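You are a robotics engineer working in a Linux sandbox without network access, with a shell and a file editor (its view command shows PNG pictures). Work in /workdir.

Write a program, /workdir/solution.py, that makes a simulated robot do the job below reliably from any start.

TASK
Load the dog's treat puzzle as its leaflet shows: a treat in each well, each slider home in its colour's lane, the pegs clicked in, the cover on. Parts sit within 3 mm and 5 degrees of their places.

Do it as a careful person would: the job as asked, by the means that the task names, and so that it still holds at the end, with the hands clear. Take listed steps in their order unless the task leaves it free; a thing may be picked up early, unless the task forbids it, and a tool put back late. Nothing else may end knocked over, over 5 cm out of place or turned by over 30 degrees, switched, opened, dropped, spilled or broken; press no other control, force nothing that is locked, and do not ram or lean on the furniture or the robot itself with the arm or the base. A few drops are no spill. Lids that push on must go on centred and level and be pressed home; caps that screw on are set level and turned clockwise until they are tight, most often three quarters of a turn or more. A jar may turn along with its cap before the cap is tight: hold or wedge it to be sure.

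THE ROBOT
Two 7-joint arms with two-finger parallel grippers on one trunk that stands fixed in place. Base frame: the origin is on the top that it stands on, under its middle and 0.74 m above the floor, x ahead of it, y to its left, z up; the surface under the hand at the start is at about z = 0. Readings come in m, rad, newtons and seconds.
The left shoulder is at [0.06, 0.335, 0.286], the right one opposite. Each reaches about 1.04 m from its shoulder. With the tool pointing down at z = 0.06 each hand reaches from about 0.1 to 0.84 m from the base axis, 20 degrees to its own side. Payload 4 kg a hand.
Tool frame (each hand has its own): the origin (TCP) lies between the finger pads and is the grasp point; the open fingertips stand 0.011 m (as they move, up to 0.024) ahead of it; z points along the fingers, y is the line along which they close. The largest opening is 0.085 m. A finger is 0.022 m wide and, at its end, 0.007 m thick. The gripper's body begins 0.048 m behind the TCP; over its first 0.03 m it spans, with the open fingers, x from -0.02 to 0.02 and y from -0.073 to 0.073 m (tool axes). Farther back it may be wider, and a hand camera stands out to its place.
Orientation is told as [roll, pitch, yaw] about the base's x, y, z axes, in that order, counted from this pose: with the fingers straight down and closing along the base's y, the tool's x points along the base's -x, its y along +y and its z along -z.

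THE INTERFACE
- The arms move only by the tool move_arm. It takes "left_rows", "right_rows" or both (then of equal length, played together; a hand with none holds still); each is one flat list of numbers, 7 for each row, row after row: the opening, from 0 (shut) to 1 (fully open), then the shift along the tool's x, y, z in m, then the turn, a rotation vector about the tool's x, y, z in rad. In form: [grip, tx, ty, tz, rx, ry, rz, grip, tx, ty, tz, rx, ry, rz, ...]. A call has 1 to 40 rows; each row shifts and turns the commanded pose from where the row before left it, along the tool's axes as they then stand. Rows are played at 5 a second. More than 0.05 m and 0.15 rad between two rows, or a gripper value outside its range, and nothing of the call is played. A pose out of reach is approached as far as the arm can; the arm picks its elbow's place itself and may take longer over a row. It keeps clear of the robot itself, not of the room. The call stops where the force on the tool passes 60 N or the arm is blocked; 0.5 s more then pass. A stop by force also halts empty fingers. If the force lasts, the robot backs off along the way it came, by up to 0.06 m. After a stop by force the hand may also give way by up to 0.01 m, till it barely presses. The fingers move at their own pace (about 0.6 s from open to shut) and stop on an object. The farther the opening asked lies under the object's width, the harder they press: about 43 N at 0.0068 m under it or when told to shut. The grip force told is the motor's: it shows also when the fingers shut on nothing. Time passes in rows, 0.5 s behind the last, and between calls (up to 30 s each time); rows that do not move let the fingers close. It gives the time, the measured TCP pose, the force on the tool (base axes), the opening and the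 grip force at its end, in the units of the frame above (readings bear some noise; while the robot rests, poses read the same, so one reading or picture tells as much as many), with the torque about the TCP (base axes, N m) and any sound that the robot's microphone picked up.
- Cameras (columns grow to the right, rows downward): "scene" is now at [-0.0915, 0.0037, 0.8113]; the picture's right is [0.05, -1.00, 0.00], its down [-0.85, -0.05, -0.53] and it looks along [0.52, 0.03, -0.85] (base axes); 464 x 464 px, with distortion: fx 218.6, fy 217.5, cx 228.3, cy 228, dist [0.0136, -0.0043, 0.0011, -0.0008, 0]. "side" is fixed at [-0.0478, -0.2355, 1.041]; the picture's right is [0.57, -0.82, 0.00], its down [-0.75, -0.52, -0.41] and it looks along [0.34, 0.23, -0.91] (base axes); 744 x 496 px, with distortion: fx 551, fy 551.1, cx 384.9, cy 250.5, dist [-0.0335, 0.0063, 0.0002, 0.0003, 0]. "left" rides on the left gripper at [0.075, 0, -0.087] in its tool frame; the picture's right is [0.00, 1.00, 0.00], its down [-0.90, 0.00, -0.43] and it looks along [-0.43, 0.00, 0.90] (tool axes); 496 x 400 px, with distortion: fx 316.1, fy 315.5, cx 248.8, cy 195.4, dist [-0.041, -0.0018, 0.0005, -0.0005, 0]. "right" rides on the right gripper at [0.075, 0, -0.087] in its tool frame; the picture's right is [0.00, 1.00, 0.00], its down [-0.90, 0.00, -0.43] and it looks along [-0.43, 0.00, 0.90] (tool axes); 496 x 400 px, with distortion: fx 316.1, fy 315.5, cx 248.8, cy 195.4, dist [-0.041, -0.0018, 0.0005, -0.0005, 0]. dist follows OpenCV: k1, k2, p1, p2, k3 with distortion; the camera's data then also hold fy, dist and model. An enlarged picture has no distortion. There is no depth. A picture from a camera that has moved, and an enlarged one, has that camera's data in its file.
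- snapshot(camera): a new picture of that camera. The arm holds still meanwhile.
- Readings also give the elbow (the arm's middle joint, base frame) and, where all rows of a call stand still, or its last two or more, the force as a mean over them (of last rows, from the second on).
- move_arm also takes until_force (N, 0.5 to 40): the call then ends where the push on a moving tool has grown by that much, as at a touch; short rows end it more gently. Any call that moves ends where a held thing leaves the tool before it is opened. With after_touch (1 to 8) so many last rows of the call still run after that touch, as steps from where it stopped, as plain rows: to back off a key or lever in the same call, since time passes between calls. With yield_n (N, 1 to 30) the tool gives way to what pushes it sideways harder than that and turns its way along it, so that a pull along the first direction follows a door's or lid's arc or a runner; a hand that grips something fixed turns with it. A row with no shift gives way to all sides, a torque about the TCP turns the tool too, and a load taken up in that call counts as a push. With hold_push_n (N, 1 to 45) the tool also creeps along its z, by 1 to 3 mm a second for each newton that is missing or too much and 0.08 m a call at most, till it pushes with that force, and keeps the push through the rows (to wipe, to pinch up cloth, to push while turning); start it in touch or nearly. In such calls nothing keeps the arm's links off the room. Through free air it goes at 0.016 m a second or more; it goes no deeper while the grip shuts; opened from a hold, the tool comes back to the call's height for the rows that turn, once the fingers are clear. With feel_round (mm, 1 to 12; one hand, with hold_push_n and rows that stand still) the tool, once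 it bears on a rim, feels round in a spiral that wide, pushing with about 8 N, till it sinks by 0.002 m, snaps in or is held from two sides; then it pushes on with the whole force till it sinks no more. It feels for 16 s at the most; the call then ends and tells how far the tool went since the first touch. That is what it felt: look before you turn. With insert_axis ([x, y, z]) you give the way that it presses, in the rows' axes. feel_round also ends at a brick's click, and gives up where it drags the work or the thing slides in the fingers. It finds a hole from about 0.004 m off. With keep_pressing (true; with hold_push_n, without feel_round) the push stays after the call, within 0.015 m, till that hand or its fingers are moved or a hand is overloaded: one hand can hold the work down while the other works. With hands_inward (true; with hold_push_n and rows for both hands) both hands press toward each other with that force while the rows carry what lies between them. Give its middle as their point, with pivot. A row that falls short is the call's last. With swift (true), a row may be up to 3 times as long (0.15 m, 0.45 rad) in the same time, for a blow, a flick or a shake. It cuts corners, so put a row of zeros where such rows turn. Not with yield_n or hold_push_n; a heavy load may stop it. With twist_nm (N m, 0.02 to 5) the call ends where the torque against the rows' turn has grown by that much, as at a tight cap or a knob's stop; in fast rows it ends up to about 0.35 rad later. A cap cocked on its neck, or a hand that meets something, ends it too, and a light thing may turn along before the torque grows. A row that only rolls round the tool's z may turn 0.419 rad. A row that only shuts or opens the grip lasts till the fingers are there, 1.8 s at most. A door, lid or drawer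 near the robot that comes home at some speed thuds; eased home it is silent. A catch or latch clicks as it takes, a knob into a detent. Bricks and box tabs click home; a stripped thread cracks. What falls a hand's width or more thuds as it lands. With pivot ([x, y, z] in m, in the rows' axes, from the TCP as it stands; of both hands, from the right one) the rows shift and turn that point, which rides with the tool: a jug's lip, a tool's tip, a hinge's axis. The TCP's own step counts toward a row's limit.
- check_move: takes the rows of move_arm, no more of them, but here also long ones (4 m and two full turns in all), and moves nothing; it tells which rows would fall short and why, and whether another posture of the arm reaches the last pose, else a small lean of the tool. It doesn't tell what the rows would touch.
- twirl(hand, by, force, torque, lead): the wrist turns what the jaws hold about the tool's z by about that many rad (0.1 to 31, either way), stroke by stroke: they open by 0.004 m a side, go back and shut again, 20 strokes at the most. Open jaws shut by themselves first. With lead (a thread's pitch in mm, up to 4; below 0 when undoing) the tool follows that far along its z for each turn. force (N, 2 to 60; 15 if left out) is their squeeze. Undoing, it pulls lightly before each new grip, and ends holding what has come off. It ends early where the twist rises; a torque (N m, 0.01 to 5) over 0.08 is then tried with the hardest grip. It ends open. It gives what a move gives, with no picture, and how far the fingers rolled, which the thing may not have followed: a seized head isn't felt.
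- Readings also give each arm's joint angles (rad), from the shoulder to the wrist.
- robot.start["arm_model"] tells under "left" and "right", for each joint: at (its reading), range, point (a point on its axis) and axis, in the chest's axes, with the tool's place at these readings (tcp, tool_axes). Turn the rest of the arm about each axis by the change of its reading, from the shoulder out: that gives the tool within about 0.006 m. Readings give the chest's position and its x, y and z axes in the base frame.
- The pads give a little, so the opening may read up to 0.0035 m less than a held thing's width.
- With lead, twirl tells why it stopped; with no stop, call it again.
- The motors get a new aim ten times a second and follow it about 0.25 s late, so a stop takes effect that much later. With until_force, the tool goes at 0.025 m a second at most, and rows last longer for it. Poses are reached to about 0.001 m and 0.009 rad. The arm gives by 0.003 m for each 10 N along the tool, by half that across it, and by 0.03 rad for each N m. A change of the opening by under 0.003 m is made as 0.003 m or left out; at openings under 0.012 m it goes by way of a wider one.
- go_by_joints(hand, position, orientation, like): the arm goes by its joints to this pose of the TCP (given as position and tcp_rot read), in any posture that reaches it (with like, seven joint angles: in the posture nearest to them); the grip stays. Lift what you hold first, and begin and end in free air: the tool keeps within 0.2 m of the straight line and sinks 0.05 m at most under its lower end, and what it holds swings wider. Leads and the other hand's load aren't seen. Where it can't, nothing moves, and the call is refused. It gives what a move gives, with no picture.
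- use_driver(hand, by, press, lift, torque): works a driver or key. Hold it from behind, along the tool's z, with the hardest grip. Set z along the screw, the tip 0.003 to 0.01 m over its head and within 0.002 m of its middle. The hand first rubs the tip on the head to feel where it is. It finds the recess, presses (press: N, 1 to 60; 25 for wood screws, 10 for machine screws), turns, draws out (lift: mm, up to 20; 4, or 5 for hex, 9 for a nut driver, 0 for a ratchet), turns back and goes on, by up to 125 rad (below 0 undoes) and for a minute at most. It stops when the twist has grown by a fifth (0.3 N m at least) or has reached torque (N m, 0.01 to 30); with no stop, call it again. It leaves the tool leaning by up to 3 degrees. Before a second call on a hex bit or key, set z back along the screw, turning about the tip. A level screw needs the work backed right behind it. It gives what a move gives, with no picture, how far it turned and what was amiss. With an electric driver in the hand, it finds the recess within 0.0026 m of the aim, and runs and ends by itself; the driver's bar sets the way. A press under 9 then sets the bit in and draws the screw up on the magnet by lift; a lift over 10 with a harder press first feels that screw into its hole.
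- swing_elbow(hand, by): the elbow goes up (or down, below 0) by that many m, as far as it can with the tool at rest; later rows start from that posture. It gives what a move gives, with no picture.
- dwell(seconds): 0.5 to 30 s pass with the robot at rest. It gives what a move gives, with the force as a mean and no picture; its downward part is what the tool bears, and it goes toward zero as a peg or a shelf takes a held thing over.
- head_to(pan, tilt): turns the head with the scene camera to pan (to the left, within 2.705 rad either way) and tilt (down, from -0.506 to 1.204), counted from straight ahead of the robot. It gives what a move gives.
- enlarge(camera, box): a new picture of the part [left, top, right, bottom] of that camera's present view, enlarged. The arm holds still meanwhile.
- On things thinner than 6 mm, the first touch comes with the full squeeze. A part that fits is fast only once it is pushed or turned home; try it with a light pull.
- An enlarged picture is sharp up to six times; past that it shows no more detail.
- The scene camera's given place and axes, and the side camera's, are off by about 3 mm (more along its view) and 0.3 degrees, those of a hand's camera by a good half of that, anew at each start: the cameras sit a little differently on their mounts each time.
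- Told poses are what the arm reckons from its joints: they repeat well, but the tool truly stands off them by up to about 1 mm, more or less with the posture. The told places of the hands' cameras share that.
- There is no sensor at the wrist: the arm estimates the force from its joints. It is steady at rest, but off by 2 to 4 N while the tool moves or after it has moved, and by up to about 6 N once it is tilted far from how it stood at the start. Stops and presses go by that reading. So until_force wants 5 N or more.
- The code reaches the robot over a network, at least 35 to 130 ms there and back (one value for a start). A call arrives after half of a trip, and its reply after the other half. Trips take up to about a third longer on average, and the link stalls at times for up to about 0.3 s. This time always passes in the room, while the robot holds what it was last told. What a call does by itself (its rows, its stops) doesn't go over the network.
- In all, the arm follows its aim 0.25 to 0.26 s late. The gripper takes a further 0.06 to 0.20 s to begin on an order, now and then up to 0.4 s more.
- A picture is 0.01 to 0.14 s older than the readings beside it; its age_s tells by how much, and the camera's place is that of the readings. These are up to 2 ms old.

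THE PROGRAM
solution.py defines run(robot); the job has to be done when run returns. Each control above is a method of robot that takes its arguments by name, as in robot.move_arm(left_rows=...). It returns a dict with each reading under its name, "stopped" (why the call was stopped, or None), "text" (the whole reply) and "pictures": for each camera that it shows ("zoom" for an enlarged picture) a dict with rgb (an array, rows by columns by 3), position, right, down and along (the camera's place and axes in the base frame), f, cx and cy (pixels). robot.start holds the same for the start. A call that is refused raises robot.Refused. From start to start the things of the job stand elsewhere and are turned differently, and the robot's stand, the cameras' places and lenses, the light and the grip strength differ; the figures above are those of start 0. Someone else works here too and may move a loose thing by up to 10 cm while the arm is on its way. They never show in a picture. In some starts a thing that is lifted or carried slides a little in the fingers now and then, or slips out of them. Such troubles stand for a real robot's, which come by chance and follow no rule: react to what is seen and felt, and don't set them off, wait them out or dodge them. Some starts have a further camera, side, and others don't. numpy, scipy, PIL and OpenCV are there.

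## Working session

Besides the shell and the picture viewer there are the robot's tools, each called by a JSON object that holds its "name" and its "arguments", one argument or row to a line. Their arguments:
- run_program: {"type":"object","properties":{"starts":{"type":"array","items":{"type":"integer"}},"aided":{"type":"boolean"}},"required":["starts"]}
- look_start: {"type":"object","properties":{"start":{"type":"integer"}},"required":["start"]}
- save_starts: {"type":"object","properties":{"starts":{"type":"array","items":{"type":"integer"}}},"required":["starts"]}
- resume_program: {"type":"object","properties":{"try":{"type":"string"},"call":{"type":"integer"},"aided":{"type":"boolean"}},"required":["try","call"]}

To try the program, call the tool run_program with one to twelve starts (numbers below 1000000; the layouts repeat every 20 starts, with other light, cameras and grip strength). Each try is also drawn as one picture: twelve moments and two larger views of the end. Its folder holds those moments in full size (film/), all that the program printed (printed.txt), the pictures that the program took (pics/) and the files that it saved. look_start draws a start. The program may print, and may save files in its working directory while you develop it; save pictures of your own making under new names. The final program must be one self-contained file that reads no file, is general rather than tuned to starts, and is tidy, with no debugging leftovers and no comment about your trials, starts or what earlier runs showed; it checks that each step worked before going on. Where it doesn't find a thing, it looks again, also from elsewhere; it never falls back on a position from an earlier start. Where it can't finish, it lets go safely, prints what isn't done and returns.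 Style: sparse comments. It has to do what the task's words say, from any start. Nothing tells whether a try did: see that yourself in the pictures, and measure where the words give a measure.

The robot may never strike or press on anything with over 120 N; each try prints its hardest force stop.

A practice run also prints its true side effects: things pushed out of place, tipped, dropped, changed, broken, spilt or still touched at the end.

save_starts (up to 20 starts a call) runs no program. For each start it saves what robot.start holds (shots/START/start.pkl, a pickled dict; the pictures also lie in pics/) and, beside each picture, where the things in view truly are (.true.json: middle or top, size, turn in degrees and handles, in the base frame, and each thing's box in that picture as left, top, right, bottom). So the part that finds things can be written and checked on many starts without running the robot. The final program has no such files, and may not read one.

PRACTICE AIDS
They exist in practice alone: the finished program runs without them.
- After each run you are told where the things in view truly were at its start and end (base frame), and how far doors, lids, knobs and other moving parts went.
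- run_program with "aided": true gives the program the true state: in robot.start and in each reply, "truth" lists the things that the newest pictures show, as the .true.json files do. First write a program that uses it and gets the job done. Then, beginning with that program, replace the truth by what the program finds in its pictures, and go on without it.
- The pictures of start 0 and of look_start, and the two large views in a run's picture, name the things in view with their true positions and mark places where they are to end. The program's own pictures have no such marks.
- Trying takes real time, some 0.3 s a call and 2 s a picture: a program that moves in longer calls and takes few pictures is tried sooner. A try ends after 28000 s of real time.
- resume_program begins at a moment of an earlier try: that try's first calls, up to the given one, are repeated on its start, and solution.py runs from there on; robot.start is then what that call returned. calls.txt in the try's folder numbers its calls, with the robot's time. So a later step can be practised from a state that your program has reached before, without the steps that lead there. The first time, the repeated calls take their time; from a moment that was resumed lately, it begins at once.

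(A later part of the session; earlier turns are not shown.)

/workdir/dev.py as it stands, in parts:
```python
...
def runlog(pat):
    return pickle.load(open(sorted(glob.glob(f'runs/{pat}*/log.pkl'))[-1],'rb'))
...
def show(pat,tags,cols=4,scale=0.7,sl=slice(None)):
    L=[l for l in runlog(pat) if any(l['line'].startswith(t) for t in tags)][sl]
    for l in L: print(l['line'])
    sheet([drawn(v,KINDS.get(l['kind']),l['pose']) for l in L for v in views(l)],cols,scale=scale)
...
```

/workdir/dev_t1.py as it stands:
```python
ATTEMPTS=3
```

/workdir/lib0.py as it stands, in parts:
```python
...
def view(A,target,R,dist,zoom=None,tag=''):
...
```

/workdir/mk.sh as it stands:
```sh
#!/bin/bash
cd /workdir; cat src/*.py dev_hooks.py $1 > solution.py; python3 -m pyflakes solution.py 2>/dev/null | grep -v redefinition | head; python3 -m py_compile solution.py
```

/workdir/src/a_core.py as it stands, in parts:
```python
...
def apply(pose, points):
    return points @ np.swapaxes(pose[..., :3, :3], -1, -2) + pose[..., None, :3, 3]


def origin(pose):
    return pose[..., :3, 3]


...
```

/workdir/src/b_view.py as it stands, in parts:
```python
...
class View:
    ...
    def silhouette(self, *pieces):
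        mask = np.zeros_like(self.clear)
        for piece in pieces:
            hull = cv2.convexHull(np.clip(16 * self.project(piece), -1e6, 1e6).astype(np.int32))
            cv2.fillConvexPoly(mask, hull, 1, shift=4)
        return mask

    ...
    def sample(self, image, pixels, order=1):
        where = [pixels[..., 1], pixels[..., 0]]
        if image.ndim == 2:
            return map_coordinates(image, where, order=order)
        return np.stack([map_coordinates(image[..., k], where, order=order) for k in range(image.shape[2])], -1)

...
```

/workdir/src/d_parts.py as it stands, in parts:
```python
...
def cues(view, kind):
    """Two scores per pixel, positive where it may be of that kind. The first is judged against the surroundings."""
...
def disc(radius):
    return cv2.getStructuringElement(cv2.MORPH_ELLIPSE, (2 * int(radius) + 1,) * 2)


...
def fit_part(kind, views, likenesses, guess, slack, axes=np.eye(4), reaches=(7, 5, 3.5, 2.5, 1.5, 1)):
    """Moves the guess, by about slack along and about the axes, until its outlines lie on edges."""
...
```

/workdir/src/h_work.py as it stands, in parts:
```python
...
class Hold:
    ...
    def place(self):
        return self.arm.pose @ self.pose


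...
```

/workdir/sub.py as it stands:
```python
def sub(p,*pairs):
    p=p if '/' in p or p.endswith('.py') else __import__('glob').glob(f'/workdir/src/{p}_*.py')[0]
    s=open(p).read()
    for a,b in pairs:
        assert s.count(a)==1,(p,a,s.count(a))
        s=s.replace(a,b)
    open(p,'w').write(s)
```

```bash
cd /workdir && cat src/h_work.py src/i_job.py
```

```text
# ---------------------------------------------------------------- moving and looking

NOTHING = np.zeros((0, 3))


class Hold:
    """A part in a hand; pose is the part's in the tool's frame."""

    def __init__(self, arm, part, pose):
        self.arm, self.part, self.kind, self.pose, self.width = arm, part, part.kind, pose, arm.width

    def place(self):
        return self.arm.pose @ self.pose


class Bench:
    def __init__(self, robot):
        self.robot, self.scene = robot, Scene()
        self.arms = self.left, self.right = Arm(robot, 'left'), Arm(robot, 'right')
        self.hold = None

    def space(self, without=None):
        return Space(self.scene, self.arms, without)

    def holds(self, arm):
        return self.hold is not None and self.hold.arm is arm

    def check_hold(self):
        hold = self.hold
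        if hold and hold.arm.width < hold.width - 3:
            self.hold = None
            raise Retry(f'the {hold.kind.name} slipped out')

    def travel(self, arm, pose, joints=None):
        goal = arm.inverse(pose, joints)
        if np.isnan(goal).any():
            raise Retry(f'the {arm.name} arm does not reach there')
        load = apply(self.hold.pose, self.hold.kind.points[::4]) if self.holds(arm) else NOTHING
        route = self.space().route(arm, goal, load)
        for stop in route:
            stopped = arm.swing(stop, pose if stop is route[-1] else arm.forward(stop)[2])['stopped']
            self.check_hold()
            if stopped:
                raise Retry(stopped)

    def park(self, arm):
        pose = park_pose(arm, self.scene)
        if norm(origin(pose - arm.pose)) > 10:
            self.travel(arm, pose)

    def use(self, arm, opening):
        self.park(self.right if arm is self.left else self.left)
        if arm.opening != opening and not self.holds(arm):
            arm.grip(opening)

    def wake(self):
        for arm in self.arms:
            arm.line(shift(-20, 0, max(0, 350 - arm.pose[2, 3])) @ arm.pose)
        for arm in sorted(self.arms, key=lambda arm: -abs(arm.pose[1, 3])):
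            joints = arm.inverse(shift(340, 280 * arm.side, 350) @ turn('z', 180) @ DOWN)
            joints[6] = np.clip(arm.joints[6], -140, 140)
            arm.swing(joints, arm.forward(joints)[2])

    def survey(self, x=330):
        """Takes pictures of the whole table, and finds the puzzle and the fixtures in them."""
        taken = []
        for arm, stops in ((self.right, (-405, -155)), (self.left, (345, 95, -125))):
            self.use(arm, FULL_OPENING)
            for y in stops:
                self.travel(arm, shift(x, y, 330) @ turn('z', 90 * arm.side) @ DOWN)
                taken.append((arm, arm.look()))
        views = [view for _, view in taken]
        self.scene.puzzle = find_puzzle(views, self.scene.puzzle)
        self.scene.read_fixtures(views)
        for arm in self.arms:
            if not arm.calibrated:
                self.calibrate(arm)
        for arm, view in taken:
            view.pose = view.told @ arm.mount
        self.scene.read_fixtures(views)
        note('survey', origin(self.scene.puzzle), views=views, pose=self.scene.puzzle)
        return [self.scene.mask(view) for view in views]

    def calibrate(self, arm):
        """Finds how the hand's camera really sits, from the puzzle seen all round."""
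        self.use(arm, FULL_OPENING)
        x, y, _ = origin(self.scene.puzzle)
        views = []
        for roll, height in list(zip((-135, -45, 45, 135), (200, 140, 200, 140)))[::1 if arm.joints[6] < 0 else -1]:
            for z in (height, 260):
                joints = arm.inverse(shift(min(x, 350), y, z) @ turn('z', 180) @ DOWN)
                if np.isfinite(joints).all():
                    joints[6] = roll
                    self.travel(arm, arm.forward(joints)[2], joints)
                    views.append(arm.look())
                    break
        pose, mount, quality = fit_puzzle(views, find_puzzle(views), (6, 6, 0.1, 0, 0, 3), np.array([2, 2, 3, .2, .2, .2]))
        note('calibrate', arm.name, origin(pose), origin(mount), quality)
        if quality < 0.5:
            raise Retry('the puzzle is not seen well')
        arm.mount, arm.calibrated, self.scene.puzzle = mount, True, pose

    def refit_puzzle(self, arm):
        """Measures the puzzle's pose from where the hand is."""
        view = arm.look()
        for part in self.scene.others():
            for piece in part.pieces() if part.kind is not TREAT else []:
                view.hide(piece)
        if self.hold:
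            for piece in self.hold.kind.pieces:
                view.hide(apply(self.hold.place(), 1.05 * piece))
        pose, _, quality = fit_puzzle([view], self.scene.puzzle, (4, 4, 0.3, 0, 0, 2), reaches=(4, 3, 2, 1.2, 0.8))
        note('puzzle', origin(inv(self.scene.puzzle) @ pose), quality, views=[view], pose=pose)
        if quality < 0.4:
            raise Retry('the puzzle is not where it was')
        self.scene.puzzle = shift(z=-pose[2, 3]) @ pose

    def vantages(self, arm, point, without, count):
        """Tool poses that show the point from different sides."""
        space = self.space(without)
        x, y, z, yaw = grid(range(-180, 181, 30), range(-180, 181, 30), (150, 210), range(0, 360, 45)).T
        poses = shift(point[0] + x, point[1] + y, z) @ turn('z', yaw) @ DOWN
        pixels = arm.camera.project(apply(inv(poses), point[None])[:, 0])
        sight = origin(poses @ arm.camera.pose) - point
        slant = np.degrees(np.arctan2(norm(sight[:, :2], axis=1), sight[:, 2]))
        keep = (np.abs(pixels - [248, 150]) < [160, 75]).all(1) & (slant > 10) & (slant < 38) & (poses[:, 0, 3] > 100)
        poses, sight, slant = poses[keep], sight[keep], slant[keep]
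        costs, joints = space.rate(arm, poses, FULL_OPENING, back=0)
        line = point + sight[:, None] / sight[:, None, 2:] * np.arange(4, 120, 4)[:, None]
        costs += np.abs(slant - 30) / 8 + 3 * (space.gap(space.wide, line) < 0) + poses[:, 2, 3] / 100
        ways, chosen, last = sight / norm(sight, axis=1, keepdims=True), [], arm.joints
        for _ in range(count):
            total = costs + np.abs(joints - last).max(1) / 60
            for other in chosen:
                total += 12 * np.clip(0.8 - norm(ways - ways[other], axis=1), 0, None)
            if np.isfinite(total).any():
                chosen.append(total.argmin())
                last = joints[chosen[-1]]
        return poses[chosen]

    def close_views(self, part, on_puzzle):
        """Enlarged pictures of a part; on the puzzle, each is first aligned with the puzzle."""
        point, views = origin(part.pose), []
        arm = self.left if point[1] > self.scene.wall - 600 else self.right
        self.use(arm, FULL_OPENING)
        for pose in self.vantages(arm, point, part, 2 if part.place else 3):
            self.travel(arm, pose)
            views.append(self.scene.mask(arm.look(point, part.kind.radius + 30), not on_puzzle))
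            if on_puzzle:
                self.refit_puzzle(arm)
                views[-1].puzzle = self.scene.puzzle
        for view in views if on_puzzle else []:
            view.pose, view.puzzle = self.scene.puzzle @ inv(view.puzzle) @ view.pose, self.scene.puzzle
        return views

    def inspect(self, part):
        """Measures a part's pose from close by, and whether it is on the last stretch to a place."""
        scene, kind = self.scene, part.kind
        near = scene.in_puzzle(origin(part.pose))
        views = self.close_views(part, np.all(np.abs(near[:2]) < [130, 87.5]))
        part.place = None
        for place in PLACES:
            if place.kind is kind and place not in scene.filled and norm((place.nearest(near) - near)[:2]) < 12:
                pose, quality = fit_in_place(place, views, scene.puzzle, near)
                note('inplace', place.name, scene.in_puzzle(origin(pose)) - place.home, tilt(pose), quality, views=views, kind=kind, pose=pose)
                if quality > 0.55:
                    part.pose, part.place = pose, place
                    return
        pose, quality = find_pose(kind, views, origin(part.pose), scene.doubt)
        note('inspect', kind.name, origin(pose), tilt(pose), quality, views=views, kind=kind, pose=pose)
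        if quality < 0.62:
            raise Retry(f'the {kind.name} is not seen well')
        part.pose = scene.settle(kind, pose)

    def take_stock(self):
        """Finds every part that is not yet in its place."""
        scene, kinds = self.scene, (RED, BLUE, COVER, YELLOW, PEG, TREAT)
        scene.loose = []
        for x in (330, 260, 385):
            views = self.survey(x)
            for on_puzzle, kind in itertools.product((False, True), kinds):
                for pose in scene.candidates(views, kind, on_puzzle) if scene.missing(kind) else []:
                    if scene.missing(kind) and scene.vacant(origin(pose)):
                        part = Part(kind, pose)
                        with contextlib.suppress(Retry):
                            self.inspect(part)
                            scene.loose += [part] * scene.vacant(origin(part.pose))
            if not any(map(scene.missing, kinds)):
                return


# ---------------------------------------------------------------- the job

ATTEMPTS = 12


class Job(Bench):
    setbacks = 0

    def pick(self, part, grasp):
        kind, (_, arm, grip, tool, opening, joints) = part.kind, grasp
        self.use(arm, opening)
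        target = part.pose @ tool
        self.travel(arm, shift(*35 * way_out(target)) @ target, joints)
        view = self.scene.mask(arm.look(origin(part.pose), kind.radius + 20))
        likeness, _ = segment(view, kind, origin(part.pose), 10)
        pose, quality = fit_part(kind, [view], [likeness], part.pose, np.array([3, 3, 0.3, 0, 0, 4]), reaches=(5, 3, 2, 1))
        note('pregrasp', arm.name, tilt(target @ DOWN), origin(pose - part.pose), quality, views=[view], kind=kind, pose=pose)
        if quality < 0.45 or norm(origin(pose - part.pose)) > 6:
            raise Retry(f'the {kind.name} is not where it was')
        target = pose @ tool
        arm.line(shift(*18 * way_out(target)) @ target)
        if arm.line(target, 25, until_force=12)['stopped'] and norm(origin(arm.pose - target)) > 2:
            raise Retry(f'the hand met something beside the {kind.name}')
        arm.reach(target, 20, 1)
        arm.grip(grip.width - 7)
        note('gripped', arm.width, arm.force, origin(arm.pose - target))
        if abs(arm.width + 1 - grip.width) > 3:
            arm.grip(opening)
            raise Retry(f'the {kind.name} is not gripped well')
        self.hold = Hold(arm, part, inv(grip.tool))
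        self.scene.loose.remove(part)
        arm.line(shift(z=12) @ arm.pose, 30)
        arm.line(shift(z=25) @ arm.pose)
        self.measure_hold()

    def measure_hold(self):
        """Finds how the part sits between the fingers, allowing for a slide if that fits clearly better."""
        self.check_hold()
        hold, kind = self.hold, self.hold.kind
        view = hold.arm.look(origin(hold.place()), kind.radius + 12)
        likeness, _ = segment(view, kind, origin(hold.place()), 10)
        spin = 5 * (kind in SLIDERS)
        firm, slid = (fit_part(kind, [view], [likeness], hold.place(), np.array(slack), hold.arm.pose, (7, 5, 3, 2, 1, 0.7))
                      for slack in ((2, 0.5, 0.1, 0.1, 0.1, spin), (4, 0.5, 4, 1, 10, spin)))
        pose, quality = slid if slid[1] > firm[1] + 0.15 else firm
        for p, q in (firm, slid):
            change = inv(hold.arm.pose) @ p @ inv(hold.pose)
            note('hold', origin(inv(hold.arm.pose) @ p - hold.pose), np.degrees(Rotation.from_matrix(change[:3, :3]).as_rotvec()), q, views=[view] * (p is pose), kind=kind, pose=p)
        if quality < 0.4:
            raise Retry(f'the {kind.name} is not seen well in the hand')
        hold.pose = inv(hold.arm.pose) @ pose

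    def tool_for(self, goal):
        """The tool pose that brings the held part to the goal."""
        return goal @ inv(self.hold.pose)

    def choose(self, goals, prices):
        """The best of the goals for the held part."""
        arm = self.hold.arm
        costs, joints = self.space().rate(arm, self.tool_for(goals), self.hold.width + 1, RELEASE)
        costs += prices + np.abs(joints - arm.joints).max(1) / 150
        if np.isinf(costs).all():
            raise Retry(f'the {self.hold.kind.name} cannot be set down there as it is held')
        return goals[costs.argmin()]

    def release(self):
        hold, self.hold = self.hold, None
        hold.part.pose = hold.place()
        self.scene.loose.append(hold.part)
        hold.arm.grip(hold.width + 1 + RELEASE)
        hold.arm.line(shift(*35 * way_out(hold.arm.pose)) @ hold.arm.pose, 50)

    def put_down(self, goal):
        arm = self.hold.arm
        self.travel(arm, shift(z=30) @ self.tool_for(goal))
        arm.line(shift(z=12) @ self.tool_for(goal))
        arm.line(self.tool_for(goal), 15, until_force=8)
        self.check_hold()
        self.release()

    def put_aside(self):
        poses, prices = set_downs(self.hold.kind, self.hold.pose)
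        spots = np.reshape(free_spots(self.scene, self.hold.part), (-1, 1, 3))
        self.put_down(self.choose((frame(origin=spots) @ poses).reshape(-1, 4, 4), (np.arange(len(spots))[:, None] / 5 + prices).ravel()))

    def grasps(self, part):
        return find_grasps(self.space(part), part.kind, part.pose, doubt=min(self.setbacks, 3))

    def fetch(self, part, place):
        """Picks the part up so that it can go to the place, by way of a free spot if need be."""
        for attempt in range(4):
            space, grasps, entry = self.space(part), self.grasps(part), entries(place, self.scene.puzzle)
            cost, direct, _ = best_carry(space, [grasp for grasp in grasps if grasp.grip.final], lambda _: entry)
            staged, c2 = None, 0
            if grasps and cost > grasps[0].cost + 4 and (attempt == 0 or direct is None):
                c2, staged, stage = plan_stage(self.scene, space, part, grasps, entry, cost - 1)
            note('plan', place.name, grasps[0].cost if grasps else np.inf, cost, [c2] * bool(staged))
            if staged:
                self.pick(part, staged)
                self.put_down(stage)
                self.inspect(part)
            elif direct:
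                return self.pick(part, direct)
            elif not self.make_room(part):
                break
        raise Retry(f'no way to take the {part.kind.name} is found')

    def make_room(self, part):
        """Moves a close neighbour to a free spot."""
        for other in sorted(self.scene.loose, key=lambda other: norm(origin(other.pose - part.pose)))[1:]:
            if norm(origin(other.pose - part.pose)) < 90 and self.grasps(other):
                self.pick(other, self.grasps(other)[0])
                self.put_aside()
                self.inspect(other)
                self.inspect(part)
                return True
        return False

    def put_in(self, place):
        """Lowers the held part into the puzzle and lets go of it."""
        arm, part = self.hold.arm, self.hold.part
        entry = inv(self.scene.puzzle) @ self.choose(*entries(place, self.scene.puzzle))
        clear = max(PUZZLE_TOP + 3 - apply(entry, part.kind.points)[:, 2].min(), 3)
        self.travel(arm, shift(z=clear + 22) @ self.tool_for(self.scene.puzzle @ entry))
        for lift in (clear + 22, clear):
            if lift == clear:
                arm.reach(shift(z=lift) @ self.tool_for(self.scene.puzzle @ entry), within=2)
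            self.measure_hold()
            self.refit_puzzle(arm)
        target = self.tool_for(self.scene.puzzle @ entry)
        arm.reach(shift(z=clear) @ target, 20)
        reply = arm.line(target, 15, until_force=7)
        note('down', reply['stopped'], origin(arm.pose - target), arm.force, heard(reply))
        if arm.pose[2, 3] > target[2, 3] + 3.5:
            arm.line(shift(z=1) @ arm.pose, 10)
            reply = arm.play(np.zeros((2, 6)), hold_push_n=9, feel_round=4, insert_axis=(-arm.pose[2, :3]).tolist())
            note('felt', reply['stopped'], origin(arm.pose - target), arm.force, reply['text'])
        self.check_hold()
        if arm.pose[2, 3] > target[2, 3] + 3.5:
            raise Retry(f'the {part.kind.name} does not go in')
        self.release()
        part.place = place
        if part.kind is TREAT:
            part.pose = self.scene.puzzle @ shift(*place.home)

    def reach_to_poke(self, part, start, end, spins):
        """Brings shut fingertips to start, in a posture that also serves for end (both in the puzzle's frame)."""
        def tools(point):
            return self.scene.puzzle @ shift(*point) @ spins @ DOWN @ shift(z=-fingertip(0))

        space, best = self.space(part), (np.inf,)
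        for arm in self.arms:
            (costs, joints), (onward, _) = (space.rate(arm, tools(point), 0) for point in (start, end))
            costs += onward + np.abs(joints - arm.joints).max(1) / 60 + 3 * (arm.pose[2, 3] > 250)
            if costs.min() < best[0]:
                best = costs.min(), arm, costs.argmin()
        if len(best) == 1:
            raise Retry(f'no hand reaches the {part.kind.name}')
        _, arm, k = best
        self.use(arm, 0)
        self.travel(arm, shift(z=35) @ tools(start)[k])
        self.refit_puzzle(arm)
        if arm.line(tools(start)[k], 25, until_force=10)['stopped'] and part.kind in SLIDERS:
            raise Retry(f'the hand met something at the {part.kind.name}')
        return arm, tools(end)[k]

    def slide_home(self, part):
        behind, at = [0, -20, 0.5], self.scene.in_puzzle(origin(part.pose))
        arm, end = self.reach_to_poke(part, part.place.nearest(at) + behind - 5 * ALONG, part.place.home + behind + 2 * ALONG,
                                      turn('z', np.array([90, -90])))
        reply = arm.line(end, 25, until_force=25)
        note('slid', reply['stopped'], origin(inv(end) @ arm.pose), arm.force @ self.scene.puzzle[:3, :3], heard(reply))
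        arm.line(shift(*-5 * self.scene.puzzle[:3, 1]) @ arm.pose, 25)
        arm.line(shift(z=35) @ arm.pose)

    def press_home(self, part):
        top = self.scene.in_puzzle(origin(part.pose))[2] + part.kind.top
        x, y, z = part.place.home
        arm, end = self.reach_to_poke(part, (x, y, top + 4), (x, y, z + part.kind.top), SPINS[::2])
        reply = arm.line(shift(z=-2) @ end, 10, until_force=12)
        note('touch', reply['stopped'], origin(arm.pose - end), arm.force, heard(reply))
        reply = arm.play(np.zeros((10, 6)), hold_push_n=45)
        note('pressed', reply['stopped'], origin(arm.pose - end), arm.force, heard(reply))
        arm.line(shift(z=40) @ arm.pose)

    def fill(self, place):
        scene = self.scene
        parts = [part for part in scene.loose if part.kind is place.kind and part.place in (place, None)]
        if not parts:
            raise Retry(f'no {place.kind.name} is found')
        part = next((part for part in parts if part.place), None)
        if part is None:
            part = min(parts, key=lambda part: min((grasp.cost for grasp in self.grasps(part)), default=np.inf))
            self.fetch(part, place)
            self.put_in(place)
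        for _ in range(3):
            if place.kind is not TREAT:
                (self.slide_home if place.kind in SLIDERS else self.press_home)(part)
                part.pose = scene.puzzle @ shift(*place.home)
            self.inspect(part)
            if part.place is not place:
                break
            if place.kind is TREAT or place.short_by(scene.in_puzzle(origin(part.pose))) < 2 and tilt(part.pose) < 5:
                scene.loose.remove(part)
                return scene.filled.append(place)
        raise Retry(f'the {place.kind.name} does not sit right')

    def back_off(self):
        for arm in self.arms:
            if arm.pose[2, 3] < 110:
                arm.line(shift(z=45) @ arm.pose, 40)
        with contextlib.suppress(Retry):
            self.check_hold()

    def complete(self):
        """Fills the places in the leaflet's order; after a setback it takes stock anew."""
        self.wake()
        for _ in range(ATTEMPTS):
            try:
                if self.hold:
                    self.survey()
                    self.put_aside()
                self.take_stock()
                for place in PLACES:
                    if place not in self.scene.filled:
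                        self.fill(place)
                return
            except (Retry, self.robot.Refused) as setback:
                print(f'Setback: {setback}')
                note('SETBACK', setback)
                self.setbacks += 1
                self.back_off()

    def leave(self):
        if self.hold:
            with contextlib.suppress(Retry, self.robot.Refused):
                self.put_aside()
        for arm in sorted(self.arms, key=lambda arm: -arm.pose[2, 3]):
            with contextlib.suppress(Retry, self.robot.Refused):
                self.park(arm)


def run(robot):
    job = Job(robot)
    job.complete()
    job.leave()
    undone = [place.name for place in PLACES if place not in job.scene.filled]
    print('Not done: ' + ', '.join(undone) if undone else 'The puzzle is loaded.')
```

```bash
cd /workdir; grep -v " reach " runs/011_start42/notes.txt | cut -c1-220 | tail -70
```

```text
140 318 hold [-0.89 -0.74  0.  ] [-0. -0.  0.] 0.91
140 318 hold [-1.28 -0.83  0.85] [ 0.07 -9.44 -0.  ] 0.97
141 318 puzzle [ 0.76  0.71 -0.01] 0.77
143 320 hold [ 0.1  -0.14 -0.  ] [-0.   -0.01  0.  ] 0.99
143 320 hold [-0.57 -0.17  1.3 ] [-0.01 -7.73  0.  ] 1.00
144 320 puzzle [ 0.01  0.17 -0.08] 0.75
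148 324 down None [-0.33 -0.12  0.44] [ 2.  -0.2  2.6] 
154 332 puzzle [-0.54 -0.58 -0.1 ] 0.81
157 339 puzzle [0.52 0.15 0.  ] 0.74
157 339 inplace a treat in well 2 [1. 0. 0.] 0.00 1.27
157 339 plan a treat in well 3 0.00 2.85 []
160 346 pregrasp left 0.00 [-0.05 -0.56  0.31] 0.98
163 351 gripped 24.80 [-0.3 -2.4  4.3] [-0.01 -0.07  0.42]
166 353 hold [-0.23  0.89  0.  ] [-0.   -0.01 -0.  ] 0.99
166 353 hold [-0.78  0.84  1.15] [-0.11 -7.53  0.  ] 1.00
169 359 hold [ 1.39 -0.82  0.01] [ 0. -0.  0.] 0.98
169 359 hold [ 0.73 -0.8   1.23] [ 0.13 -6.01  0.  ] 0.99
170 359 puzzle [-0.38  0.3   0.05] 0.74
172 360 hold [ 0.31  0.06 -0.  ] [-0. -0.  0.] 0.97
172 360 hold [-0.14  0.1   0.96] [-0.04 -6.47  0.  ] 0.97
173 360 puzzle [-0.21 -0.06  0.08] 0.73
174 362 down None [ 0.22 -0.01 -0.08] [ 1.2 -2.9  2.5] 
181 374 puzzle [-0.26 -1.31 -0.13] 0.79
184 377 puzzle [ 0.1   0.36 -0.  ] 0.84
184 377 inplace a treat in well 3 [-1.  0.  0.] 0.00 1.33
184 377 plan a treat in well 4 1.71 5.81 []
187 384 pregrasp right 8.00 [-0.52  0.49  0.03] 1.00
191 389 gripped 26.00 [0.6 0.7 1.2] [-0.07 -0.47  0.21]
194 391 hold [0.45 0.35 0.03] [ 0.  0. -0.] 0.93
194 391 hold [-0.39  0.36  1.72] [ 0.15 -9.24  0.  ] 1.00
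196 395 hold [ 0.39 -0.9   0.02] [ 0. -0. -0.] 0.94
196 395 hold [-0.03 -0.93  1.21] [  0.12 -10.38  -0.  ] 0.98
197 395 puzzle [-0.28  0.24  0.01] 0.78
199 396 hold [-0.17 -0.09  0.01] [ 0. -0. -0.] 0.95
199 396 hold [-0.72 -0.17  1.22] [ 0.11 -7.12 -0.  ] 0.95
200 396 puzzle [-0.11  0.07  0.02] 0.76
204 400 down None [-0.84 -0.71  0.18] [-0.6  0.   1.8] 
210 406 puzzle [ 0.22 -0.28  0.09] 0.75
213 408 puzzle [ 0.05  0.16 -0.05] 0.79
213 408 inplace a treat in well 4 [3. 0. 0.] 0.00 1.60
213 408 plan the red slider home 0.00 0.57 []
216 414 pregrasp right 0.00 [0.23 0.19 0.01] 1.15
219 419 gripped 18.00 [ 0.2 -0.2  0.5] [ 0.59 -0.11  0.67]
222 421 SETBACK no red slider is seen there
235 445 survey [ 314.78 -150.65    0.  ]
253 479 survey [ 314.78 -150.59    0.  ]
260 501 inspect red slider [ 375.33 -603.24   15.39] 0.00 0.97
266 514 inspect blue slider [ 219.11 -502.73   25.8 ] 0.00 0.99
272 526 inspect cover [ 359.91 -442.51   34.99] 0.00 0.93
278 540 inspect yellow slider [ 301.78 -354.36   25.42] 0.00 0.99
285 561 inspect peg [183.94  24.27  20.33] 117.68 0.74
291 575 inspect peg [244.85  56.04  21.33] 90.06 0.80
297 590 inspect peg [330.89  79.6   21.74] 90.10 0.82
297 590 plan the red slider home 0.16 0.88 []
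301 604 pregrasp right 0.00 [-0.1  -0.23 -0.9 ] 0.87
304 608 gripped 18.00 [-1.1 -0.4  2.2] [ 0.16  0.07 -0.22]
307 610 SETBACK no red slider is seen there
319 629 survey [ 314.79 -150.77    0.  ]
337 663 survey [ 314.79 -150.71    0.  ]
344 684 inspect red slider [ 376.22 -603.39   14.86] 0.00 0.99
350 698 inspect blue slider [ 219.25 -502.52   25.8 ] 0.00 0.99
356 715 inspect cover [ 360.08 -442.38   35.13] 0.00 0.98
362 730 inspect yellow slider [ 301.93 -354.1    25.46] 0.00 1.06
369 760 inspect peg [244.97  56.42  21.78] 89.89 0.80
376 777 inspect peg [183.9   23.88  19.28] 118.30 0.78
382 792 inspect peg [331.08  79.49  21.83] 90.38 0.81
382 792 plan the red slider home 0.09 0.81 []
386 809 pregrasp right 0.00 [-0.3  -0.29 -0.83] 0.87
389 813 gripped 18.00 [-0.2  0.8  0.8] [ 0.49 -0.71  0.21]
392 815 SETBACK no red slider is seen there
```

```bash
cd /workdir && export OMP_NUM_THREADS=1 && python3 - <<'E'
from sub import sub
sub('d',('''def segment(view, kind, near, within):
    """The likeness (-1 to 1) of each pixel to the part that shows nearest to a point, and its blob."""
''','''def likeness_to(view, kind, core):
    """How much (-1 to 1) each pixel looks like the part that the core shows."""
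    lead, gate = cues(view, kind)
    return np.where(view.clear > 0, np.minimum(lead - max(0, np.median(lead[core]) - 1.2), gate).clip(-1, 1), -1)


def segment(view, kind, near, within):
    """The likeness of each pixel to the part that shows nearest to a point, and its blob."""
'''),
('''    core = pixels[norm(pixels - pixels[peak], axis=1) < kind.spot * scale]
    lead, gate = cues(view, kind)
    likeness = np.minimum(lead - max(0, np.median(view.sample(lead, core, 0)) - 1.2), gate).clip(-1, 1)
    likeness[view.clear == 0] = -1
    solid = cv2.morphologyEx((likeness > 0).astype(np.uint8), cv2.MORPH_OPEN, disc(max(1, 2 * scale)))
    solid &= cv2.circle(np.zeros_like(solid), tuple(pixels[peak].astype(int)), int(1.6 * kind.radius * scale), 1, -1)
    labels = cv2.connectedComponents(solid)[1]
    votes = np.bincount(view.sample(labels, core, 0), minlength=2)[1:]
''','''    core, around = (cv2.circle(np.zeros_like(view.clear), tuple(pixels[peak].astype(int)), int(radius * scale), 1, -1) > 0
                    for radius in (kind.spot, 1.6 * kind.radius))
    likeness = likeness_to(view, kind, core)
    solid = cv2.morphologyEx((likeness > 0).astype(np.uint8), cv2.MORPH_OPEN, disc(max(1, 2 * scale)))
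    labels = cv2.connectedComponents(solid & around)[1]
    votes = np.bincount(labels[core], minlength=2)[1:]
'''),
('''def triangulate(views''','''def refit_part(kind, views, guess, slack, axes=np.eye(4), reaches=(7, 5, 3, 2, 1, 0.7)):
    """The same for a part whose pose is roughly known; the quality is 0 where it does not show."""
    cores = [view.silhouette(*(apply(guess, piece) for piece in kind.pieces)) & view.clear > 0 for view in views]
    if not views or not all(core.any() for core in cores):
        return guess, 0.
    likenesses = [likeness_to(view, kind, core) for view, core in zip(views, cores)]
    if np.mean([np.mean(likeness[core] > 0) for likeness, core in zip(likenesses, cores)]) < 0.3:
        return guess, 0.
    return fit_part(kind, views, likenesses, guess, np.array(slack), axes, reaches)


def triangulate(views'''))
sub('e',('''    try:
        likenesses = [segment(view, kind, origin(guess), 12)[0] for view in views]
    except Retry:
        return guess, 0.
    pose, quality = fit_part(kind, views, likenesses, guess, np.r_[1.5 + 5 * np.abs(place.way), 3, 3, 2], puzzle)
''','''    pose, quality = refit_part(kind, views, guess, np.r_[1.5 + 5 * np.abs(place.way), 3, 3, 2], puzzle)
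'''))
sub('i',('''        likeness, _ = segment(view, kind, origin(part.pose), 10)
        pose, quality = fit_part(kind, [view], [likeness], part.pose, np.array([3, 3, 0.3, 0, 0, 4]), reaches=(5, 3, 2, 1))
''','''        pose, quality = refit_part(kind, [view], part.pose, (3, 3, 0.3, 0, 0, 4), reaches=(5, 3, 2, 1))
'''),
('''        likeness, _ = segment(view, kind, origin(hold.place()), 10)
''',''),
('''fit_part(kind, [view], [likeness], hold.place(), np.array(slack), hold.arm.pose, (7, 5, 3, 2, 1, 0.7))''','''refit_part(kind, [view], hold.place(), slack, hold.arm.pose)'''))
E
./mk.sh dev_t1.py; cat shots/2/pics/*scene*.true.json | head -c 1500; python3 - <<'E'
import sys; sys.path.insert(0,'/workdir')
from dev import *
L=runlog('011_start42')
for l in L:
    if l['tag']=='inplace': print(l['line']); T=l['truth']
print(T)
E
```

```text
{"time_s": 0.0, "things": [{"name": "treat puzzle", "centre": [0.315, -0.15, 0.019], "size": [0.26, 0.175, 0.038], "yaw": -90.0, "tilt": 0, "foot_top_z": [0.0, 0.038], "box": [180, 202, 247, 255]}, {"name": "round dog treat", "centre": [0.366, 0.128, 0.018], "size": [0.026, 0.026, 0.016], "yaw": -152.0, "tilt": 0, "foot_top_z": [0.01, 0.026], "box": [149, 239, 156, 245]}, {"name": "round dog treat", "centre": [0.228, 0.196, 0.018], "size": [0.026, 0.026, 0.016], "yaw": 75.0, "tilt": 0, "foot_top_z": [0.01, 0.026], "box": [141, 272, 149, 279]}, {"name": "round dog treat", "centre": [0.166, 0.074, 0.018], "size": [0.026, 0.026, 0.016], "yaw": 37.0, "tilt": 0, "foot_top_z": [0.01, 0.026], "box": [175, 273, 182, 279]}, {"name": "round dog treat", "centre": [0.349, 0.217, 0.018], "size": [0.026, 0.026, 0.016], "yaw": 108.0, "tilt": 0, "foot_top_z": [0.01, 0.026], "box": [131, 250, 137, 256]}, {"name": "red slider", "centre": [0.383, -0.526,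 0.025], "size": [0.045, 0.056, 0.03], "yaw": 39.0, "tilt": 0, "foot_top_z": [0.01, 0.04], "box": [267, 187, 278, 197]}, {"name": "yellow slider", "centre": [0.303, -0.355, 0.025], "size": [0.045, 0.056, 0.03], "yaw": -76.0, "tilt": 0, "foot_top_z": [0.01, 0.04], "box": [245, 208, 259, 221]}, {"name": "blue slider", "centre": [0.22, -0.503, 0.025], "size": [0.045, 0.056, 0.03], "yaw": -64.0, "tilt": 0, "foot_top_z": [0.01, 0.04], "box": [279, 211, 286, 218]}, {"name": "round cover", "centre": [0.361, -0.443, 0.035], "size": [0.047, 0.047, 0.049]inplace a treat in well 1 [-1. -0.  0.] 0.00 1.37
inplace a treat in well 2 [1. 0. 0.] 0.00 1.27
inplace a treat in well 3 [-1.  0.  0.] 0.00 1.33
inplace a treat in well 4 [3. 0. 0.] 0.00 1.60
[{'name': 'treat puzzle', 'centre': [0.315, -0.15, 0.019], 'size': [0.26, 0.175, 0.038], 'yaw': -90.0, 'tilt': 0, 'foot_top_z': [0.0, 0.038]}, {'name': 'round dog treat', 'centre': [0.359, -0.119, 0.015], 'size': [0.026, 0.026, 0.016], 'yaw': -74.0, 'tilt': 0, 'foot_top_z': [0.007, 0.023]}, {'name': 'round dog treat', 'centre': [0.36, -0.25, 0.015], 'size': [0.026, 0.026, 0.016], 'yaw': -46.0, 'tilt': 0, 'foot_top_z': [0.007, 0.023]}, {'name': 'round dog treat', 'centre': [0.359, -0.057, 0.015], 'size': [0.026, 0.026, 0.016], 'yaw': 16.0, 'tilt': 0, 'foot_top_z': [0.007, 0.023]}, {'name': 'round dog treat', 'centre': [0.359, -0.181, 0.015], 'size': [0.026, 0.026, 0.016], 'yaw': -21.0, 'tilt': 0, 'foot_top_z': [0.007, 0.023]}, {'name': 'red slider', 'centre': [0.383, -0.526, 0.025], 'size': [0.045, 0.056, 0.03], 'yaw': 39.0, 'tilt': 0, 'foot_top_z': [0.01, 0.04]}, {'name': 'yellow slider', 'centre': [0.303, -0.355, 0.025], 'size': [0.045, 0.056, 0.03], 'yaw': -76.0, 'tilt': 0, 'foot_top_z': [0.01, 0.04]}, {'name': 'blue slider', 'centre': [0.22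, -0.503, 0.025], 'size': [0.045, 0.056, 0.03], 'yaw': -64.0, 'tilt': 0, 'foot_top_z': [0.01, 0.04]}, {'name': 'round cover', 'centre': [0.361, -0.443, 0.035], 'size': [0.047, 0.047, 0.049], 'yaw': -111.0, 'tilt': 0, 'foot_top_z': [0.01, 0.059]}, {'name': 'locking peg', 'centre': [0.331, 0.08, 0.021], 'size': [0.022, 0.022, 0.048], 'yaw': 100.0, 'tilt': 90, 'foot_top_z': [0.008, 0.034]}, {'name': 'locking peg', 'centre': [0.245, 0.057, 0.021], 'size': [0.022, 0.022, 0.048], 'yaw': 52.0, 'tilt': 90, 'foot_top_z': [0.008, 0.034]}, {'name': 'locking peg', 'centre': [0.184, 0.025, 0.019], 'size': [0.022, 0.022, 0.048], 'yaw': -36.0, 'tilt': 119, 'foot_top_z': [-0.006, 0.044]}, {'name': 'slider board', 'centre': [0.294, -0.461, 0.005], 'size': [0.22, 0.24, 0.01], 'yaw': -79.0, 'tilt': 0, 'foot_top_z': [0.0, 0.01]}, {'name': 'oil lamp leaflet', 'centre': [0.569, -0.4, 0.133], 'size': [0.42, 0.193, 0.265], 'yaw': -90.0, 'tilt': 0, 'foot_top_z': [0.0, 0.265]}, {'name': 'treat board', 'centre': [0.255, 0.162, 0.012], 'size': [0.22, 0.24, 0.024], 'yaw': -76.0, 'tilt': 0, 'foot_top_z': [0.0, 0.024]}, {'name': 'treat puzzle leaflet', 'centre': [0.541, 0.138, 0.133], 'size': [0.42, 0.193, 0.265], 'yaw': -95.0, 'tilt': 0, 'foot_top_z': [0.0, 0.265]}]
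```

{"name": "run_program", "arguments": {
  "starts": [42,47],
  "aided": true
}}

```text
start 42: the program ran to its end; ended at 674 s after 364 calls; force stops 0; side effects: none; picture: runs/012_start42/film.png
truly, at the start (base frame, m): treat puzzle middle [0.315, -0.15, 0.019], turned -90.0 degrees; round dog treat middle [0.366, 0.128, 0.018], turned -152.0 degrees; round dog treat middle [0.228, 0.196, 0.018], turned 75.0 degrees; round dog treat middle [0.166, 0.074, 0.018], turned 37.0 degrees; round dog treat middle [0.349, 0.217, 0.018], turned 108.0 degrees; red slider middle [0.383, -0.526, 0.025], turned 39.0 degrees; yellow slider middle [0.303, -0.355, 0.025], turned -76.0 degrees; blue slider middle [0.22, -0.503, 0.025], turned -64.0 degrees; round cover middle [0.361, -0.443, 0.035], turned -111.0 degrees; locking peg middle [0.331, 0.08, 0.021], turned 100.0 degrees; locking peg middle [0.245, 0.057, 0.021], turned 52.0 degrees; locking peg middle [0.183, 0.025, 0.019], turned -37.0 degrees; oil lamp leaflet middle [0.569, -0.4, 0.133], turned -90.0 degrees; treat puzzle leaflet middle [0.541, 0.138, 0.133], turned -95.0 degrees; slider board middle [0.294, -0.461, 0.005], turned -79.0 degrees; treat board middle [0.255, 0.162, 0.012], turned -76.0 degrees
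truly, at the end (base frame, m): treat puzzle middle [0.316, -0.151, 0.019], turned -90.0 degrees; round dog treat middle [0.359, -0.12, 0.015], turned -88.0 degrees; round dog treat middle [0.363, -0.248, 0.015], turned -30.0 degrees; round dog treat middle [0.359, -0.057, 0.015], turned 162.0 degrees; round dog treat middle [0.359, -0.181, 0.015], turned 8.0 degrees; red slider middle [0.36, -0.058, 0.041], turned 90.0 degrees; yellow slider middle [0.36, -0.12, 0.041], turned -90.0 degrees; blue slider middle [0.36, -0.182, 0.041], turned -90.0 degrees; round cover middle [0.361, -0.443, 0.035], turned -111.0 degrees; locking peg middle [0.331, 0.08, 0.021], turned 100.0 degrees; locking peg middle [0.248, 0.083, 0.021], turned -30.0 degrees; locking peg middle [0.184, 0.025, 0.019], turned -35.0 degrees; slider board middle [0.294, -0.461, 0.005], turned -79.0 degrees; oil lamp leaflet middle [0.569, -0.4, 0.133], turned -90.0 degrees; treat board middle [0.255, 0.162, 0.012], turned -76.0 degrees; treat puzzle leaflet middle [0.541, 0.138, 0.133], turned -95.0 degrees
Setback: the left arm cannot go there: it found no way there; nothing moved
Setback: the left arm cannot go there: it found no way there; nothing moved
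Setback: the left arm cannot go there: it found no way there; nothing moved
Not done: the peg behind the red slider, the peg behind the yellow slider, the peg behind the blue slider, the cover on

start 47: the program ran to its end; ended at 1040 s after 559 calls; force stops 0; side effects: puzzle peg is still touched; picture: runs/012_start47/film.png
truly, at the start (base frame, m): treat puzzle middle [0.397, 0.037, 0.019], turned -89.0 degrees; round dog treat middle [0.237, 0.386, 0.018], turned -17.0 degrees; round dog treat middle [0.311, 0.32, 0.018], turned 172.0 degrees; round dog treat middle [0.336, 0.247, 0.018], turned -16.0 degrees; round dog treat middle [0.284, 0.411, 0.018], turned -47.0 degrees; red slider middle [0.327, -0.25, 0.025], turned -47.0 degrees; yellow slider middle [0.244, -0.351, 0.022], turned 60.0 degrees; blue slider middle [0.397, -0.333, 0.025], turned 152.0 degrees; round cover middle [0.402, -0.155, 0.035], turned 108.0 degrees; locking peg middle [0.339, 0.386, 0.021], turned 112.0 degrees; locking peg middle [0.443, 0.355, 0.021], turned 47.0 degrees; locking peg middle [0.364, 0.334, 0.021], turned -17.0 degrees; oil lamp leaflet middle [0.619, -0.2, 0.133], turned -90.0 degrees; treat board middle [0.349, 0.315, 0.012], turned -86.0 degrees; treat puzzle leaflet middle [0.622, 0.286, 0.133], turned -90.0 degrees; slider board middle [0.345, -0.225, 0.005], turned -90.0 degrees
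truly, at the end (base frame, m): treat puzzle middle [0.397, 0.036, 0.019], turned -88.0 degrees; round dog treat middle [0.445, -0.056, 0.015], turned -51.0 degrees; round dog treat middle [0.439, 0.068, 0.015], turned -106.0 degrees; round dog treat middle [0.437, 0.131, 0.015], turned -35.0 degrees; round dog treat middle [0.443, 0.007, 0.015], turned -159.0 degrees; red slider middle [0.439, 0.13, 0.041], turned -88.0 degrees; yellow slider middle [0.441, 0.069, 0.041], turned 92.0 degrees; blue slider middle [0.442, 0.007, 0.041], turned 92.0 degrees; round cover middle [0.402, -0.155, 0.035], turned 108.0 degrees; locking peg middle [0.395, 0.129, 0.036], turned -77.0 degrees; locking peg middle [0.33, -0.466, 0.301], turned 123.0 degrees; locking peg middle [0.397, 0.067, 0.036], turned -112.0 degrees; treat board middle [0.349, 0.315, 0.012], turned -86.0 degrees; slider board middle [0.345, -0.225, 0.005], turned -90.0 degrees
Setback: the treat is not where it was
Setback: the peg is not seen well in the hand
Setback: the right arm cannot go there: it found no way there; nothing moved
Not done: the peg behind the blue slider, the cover on
```

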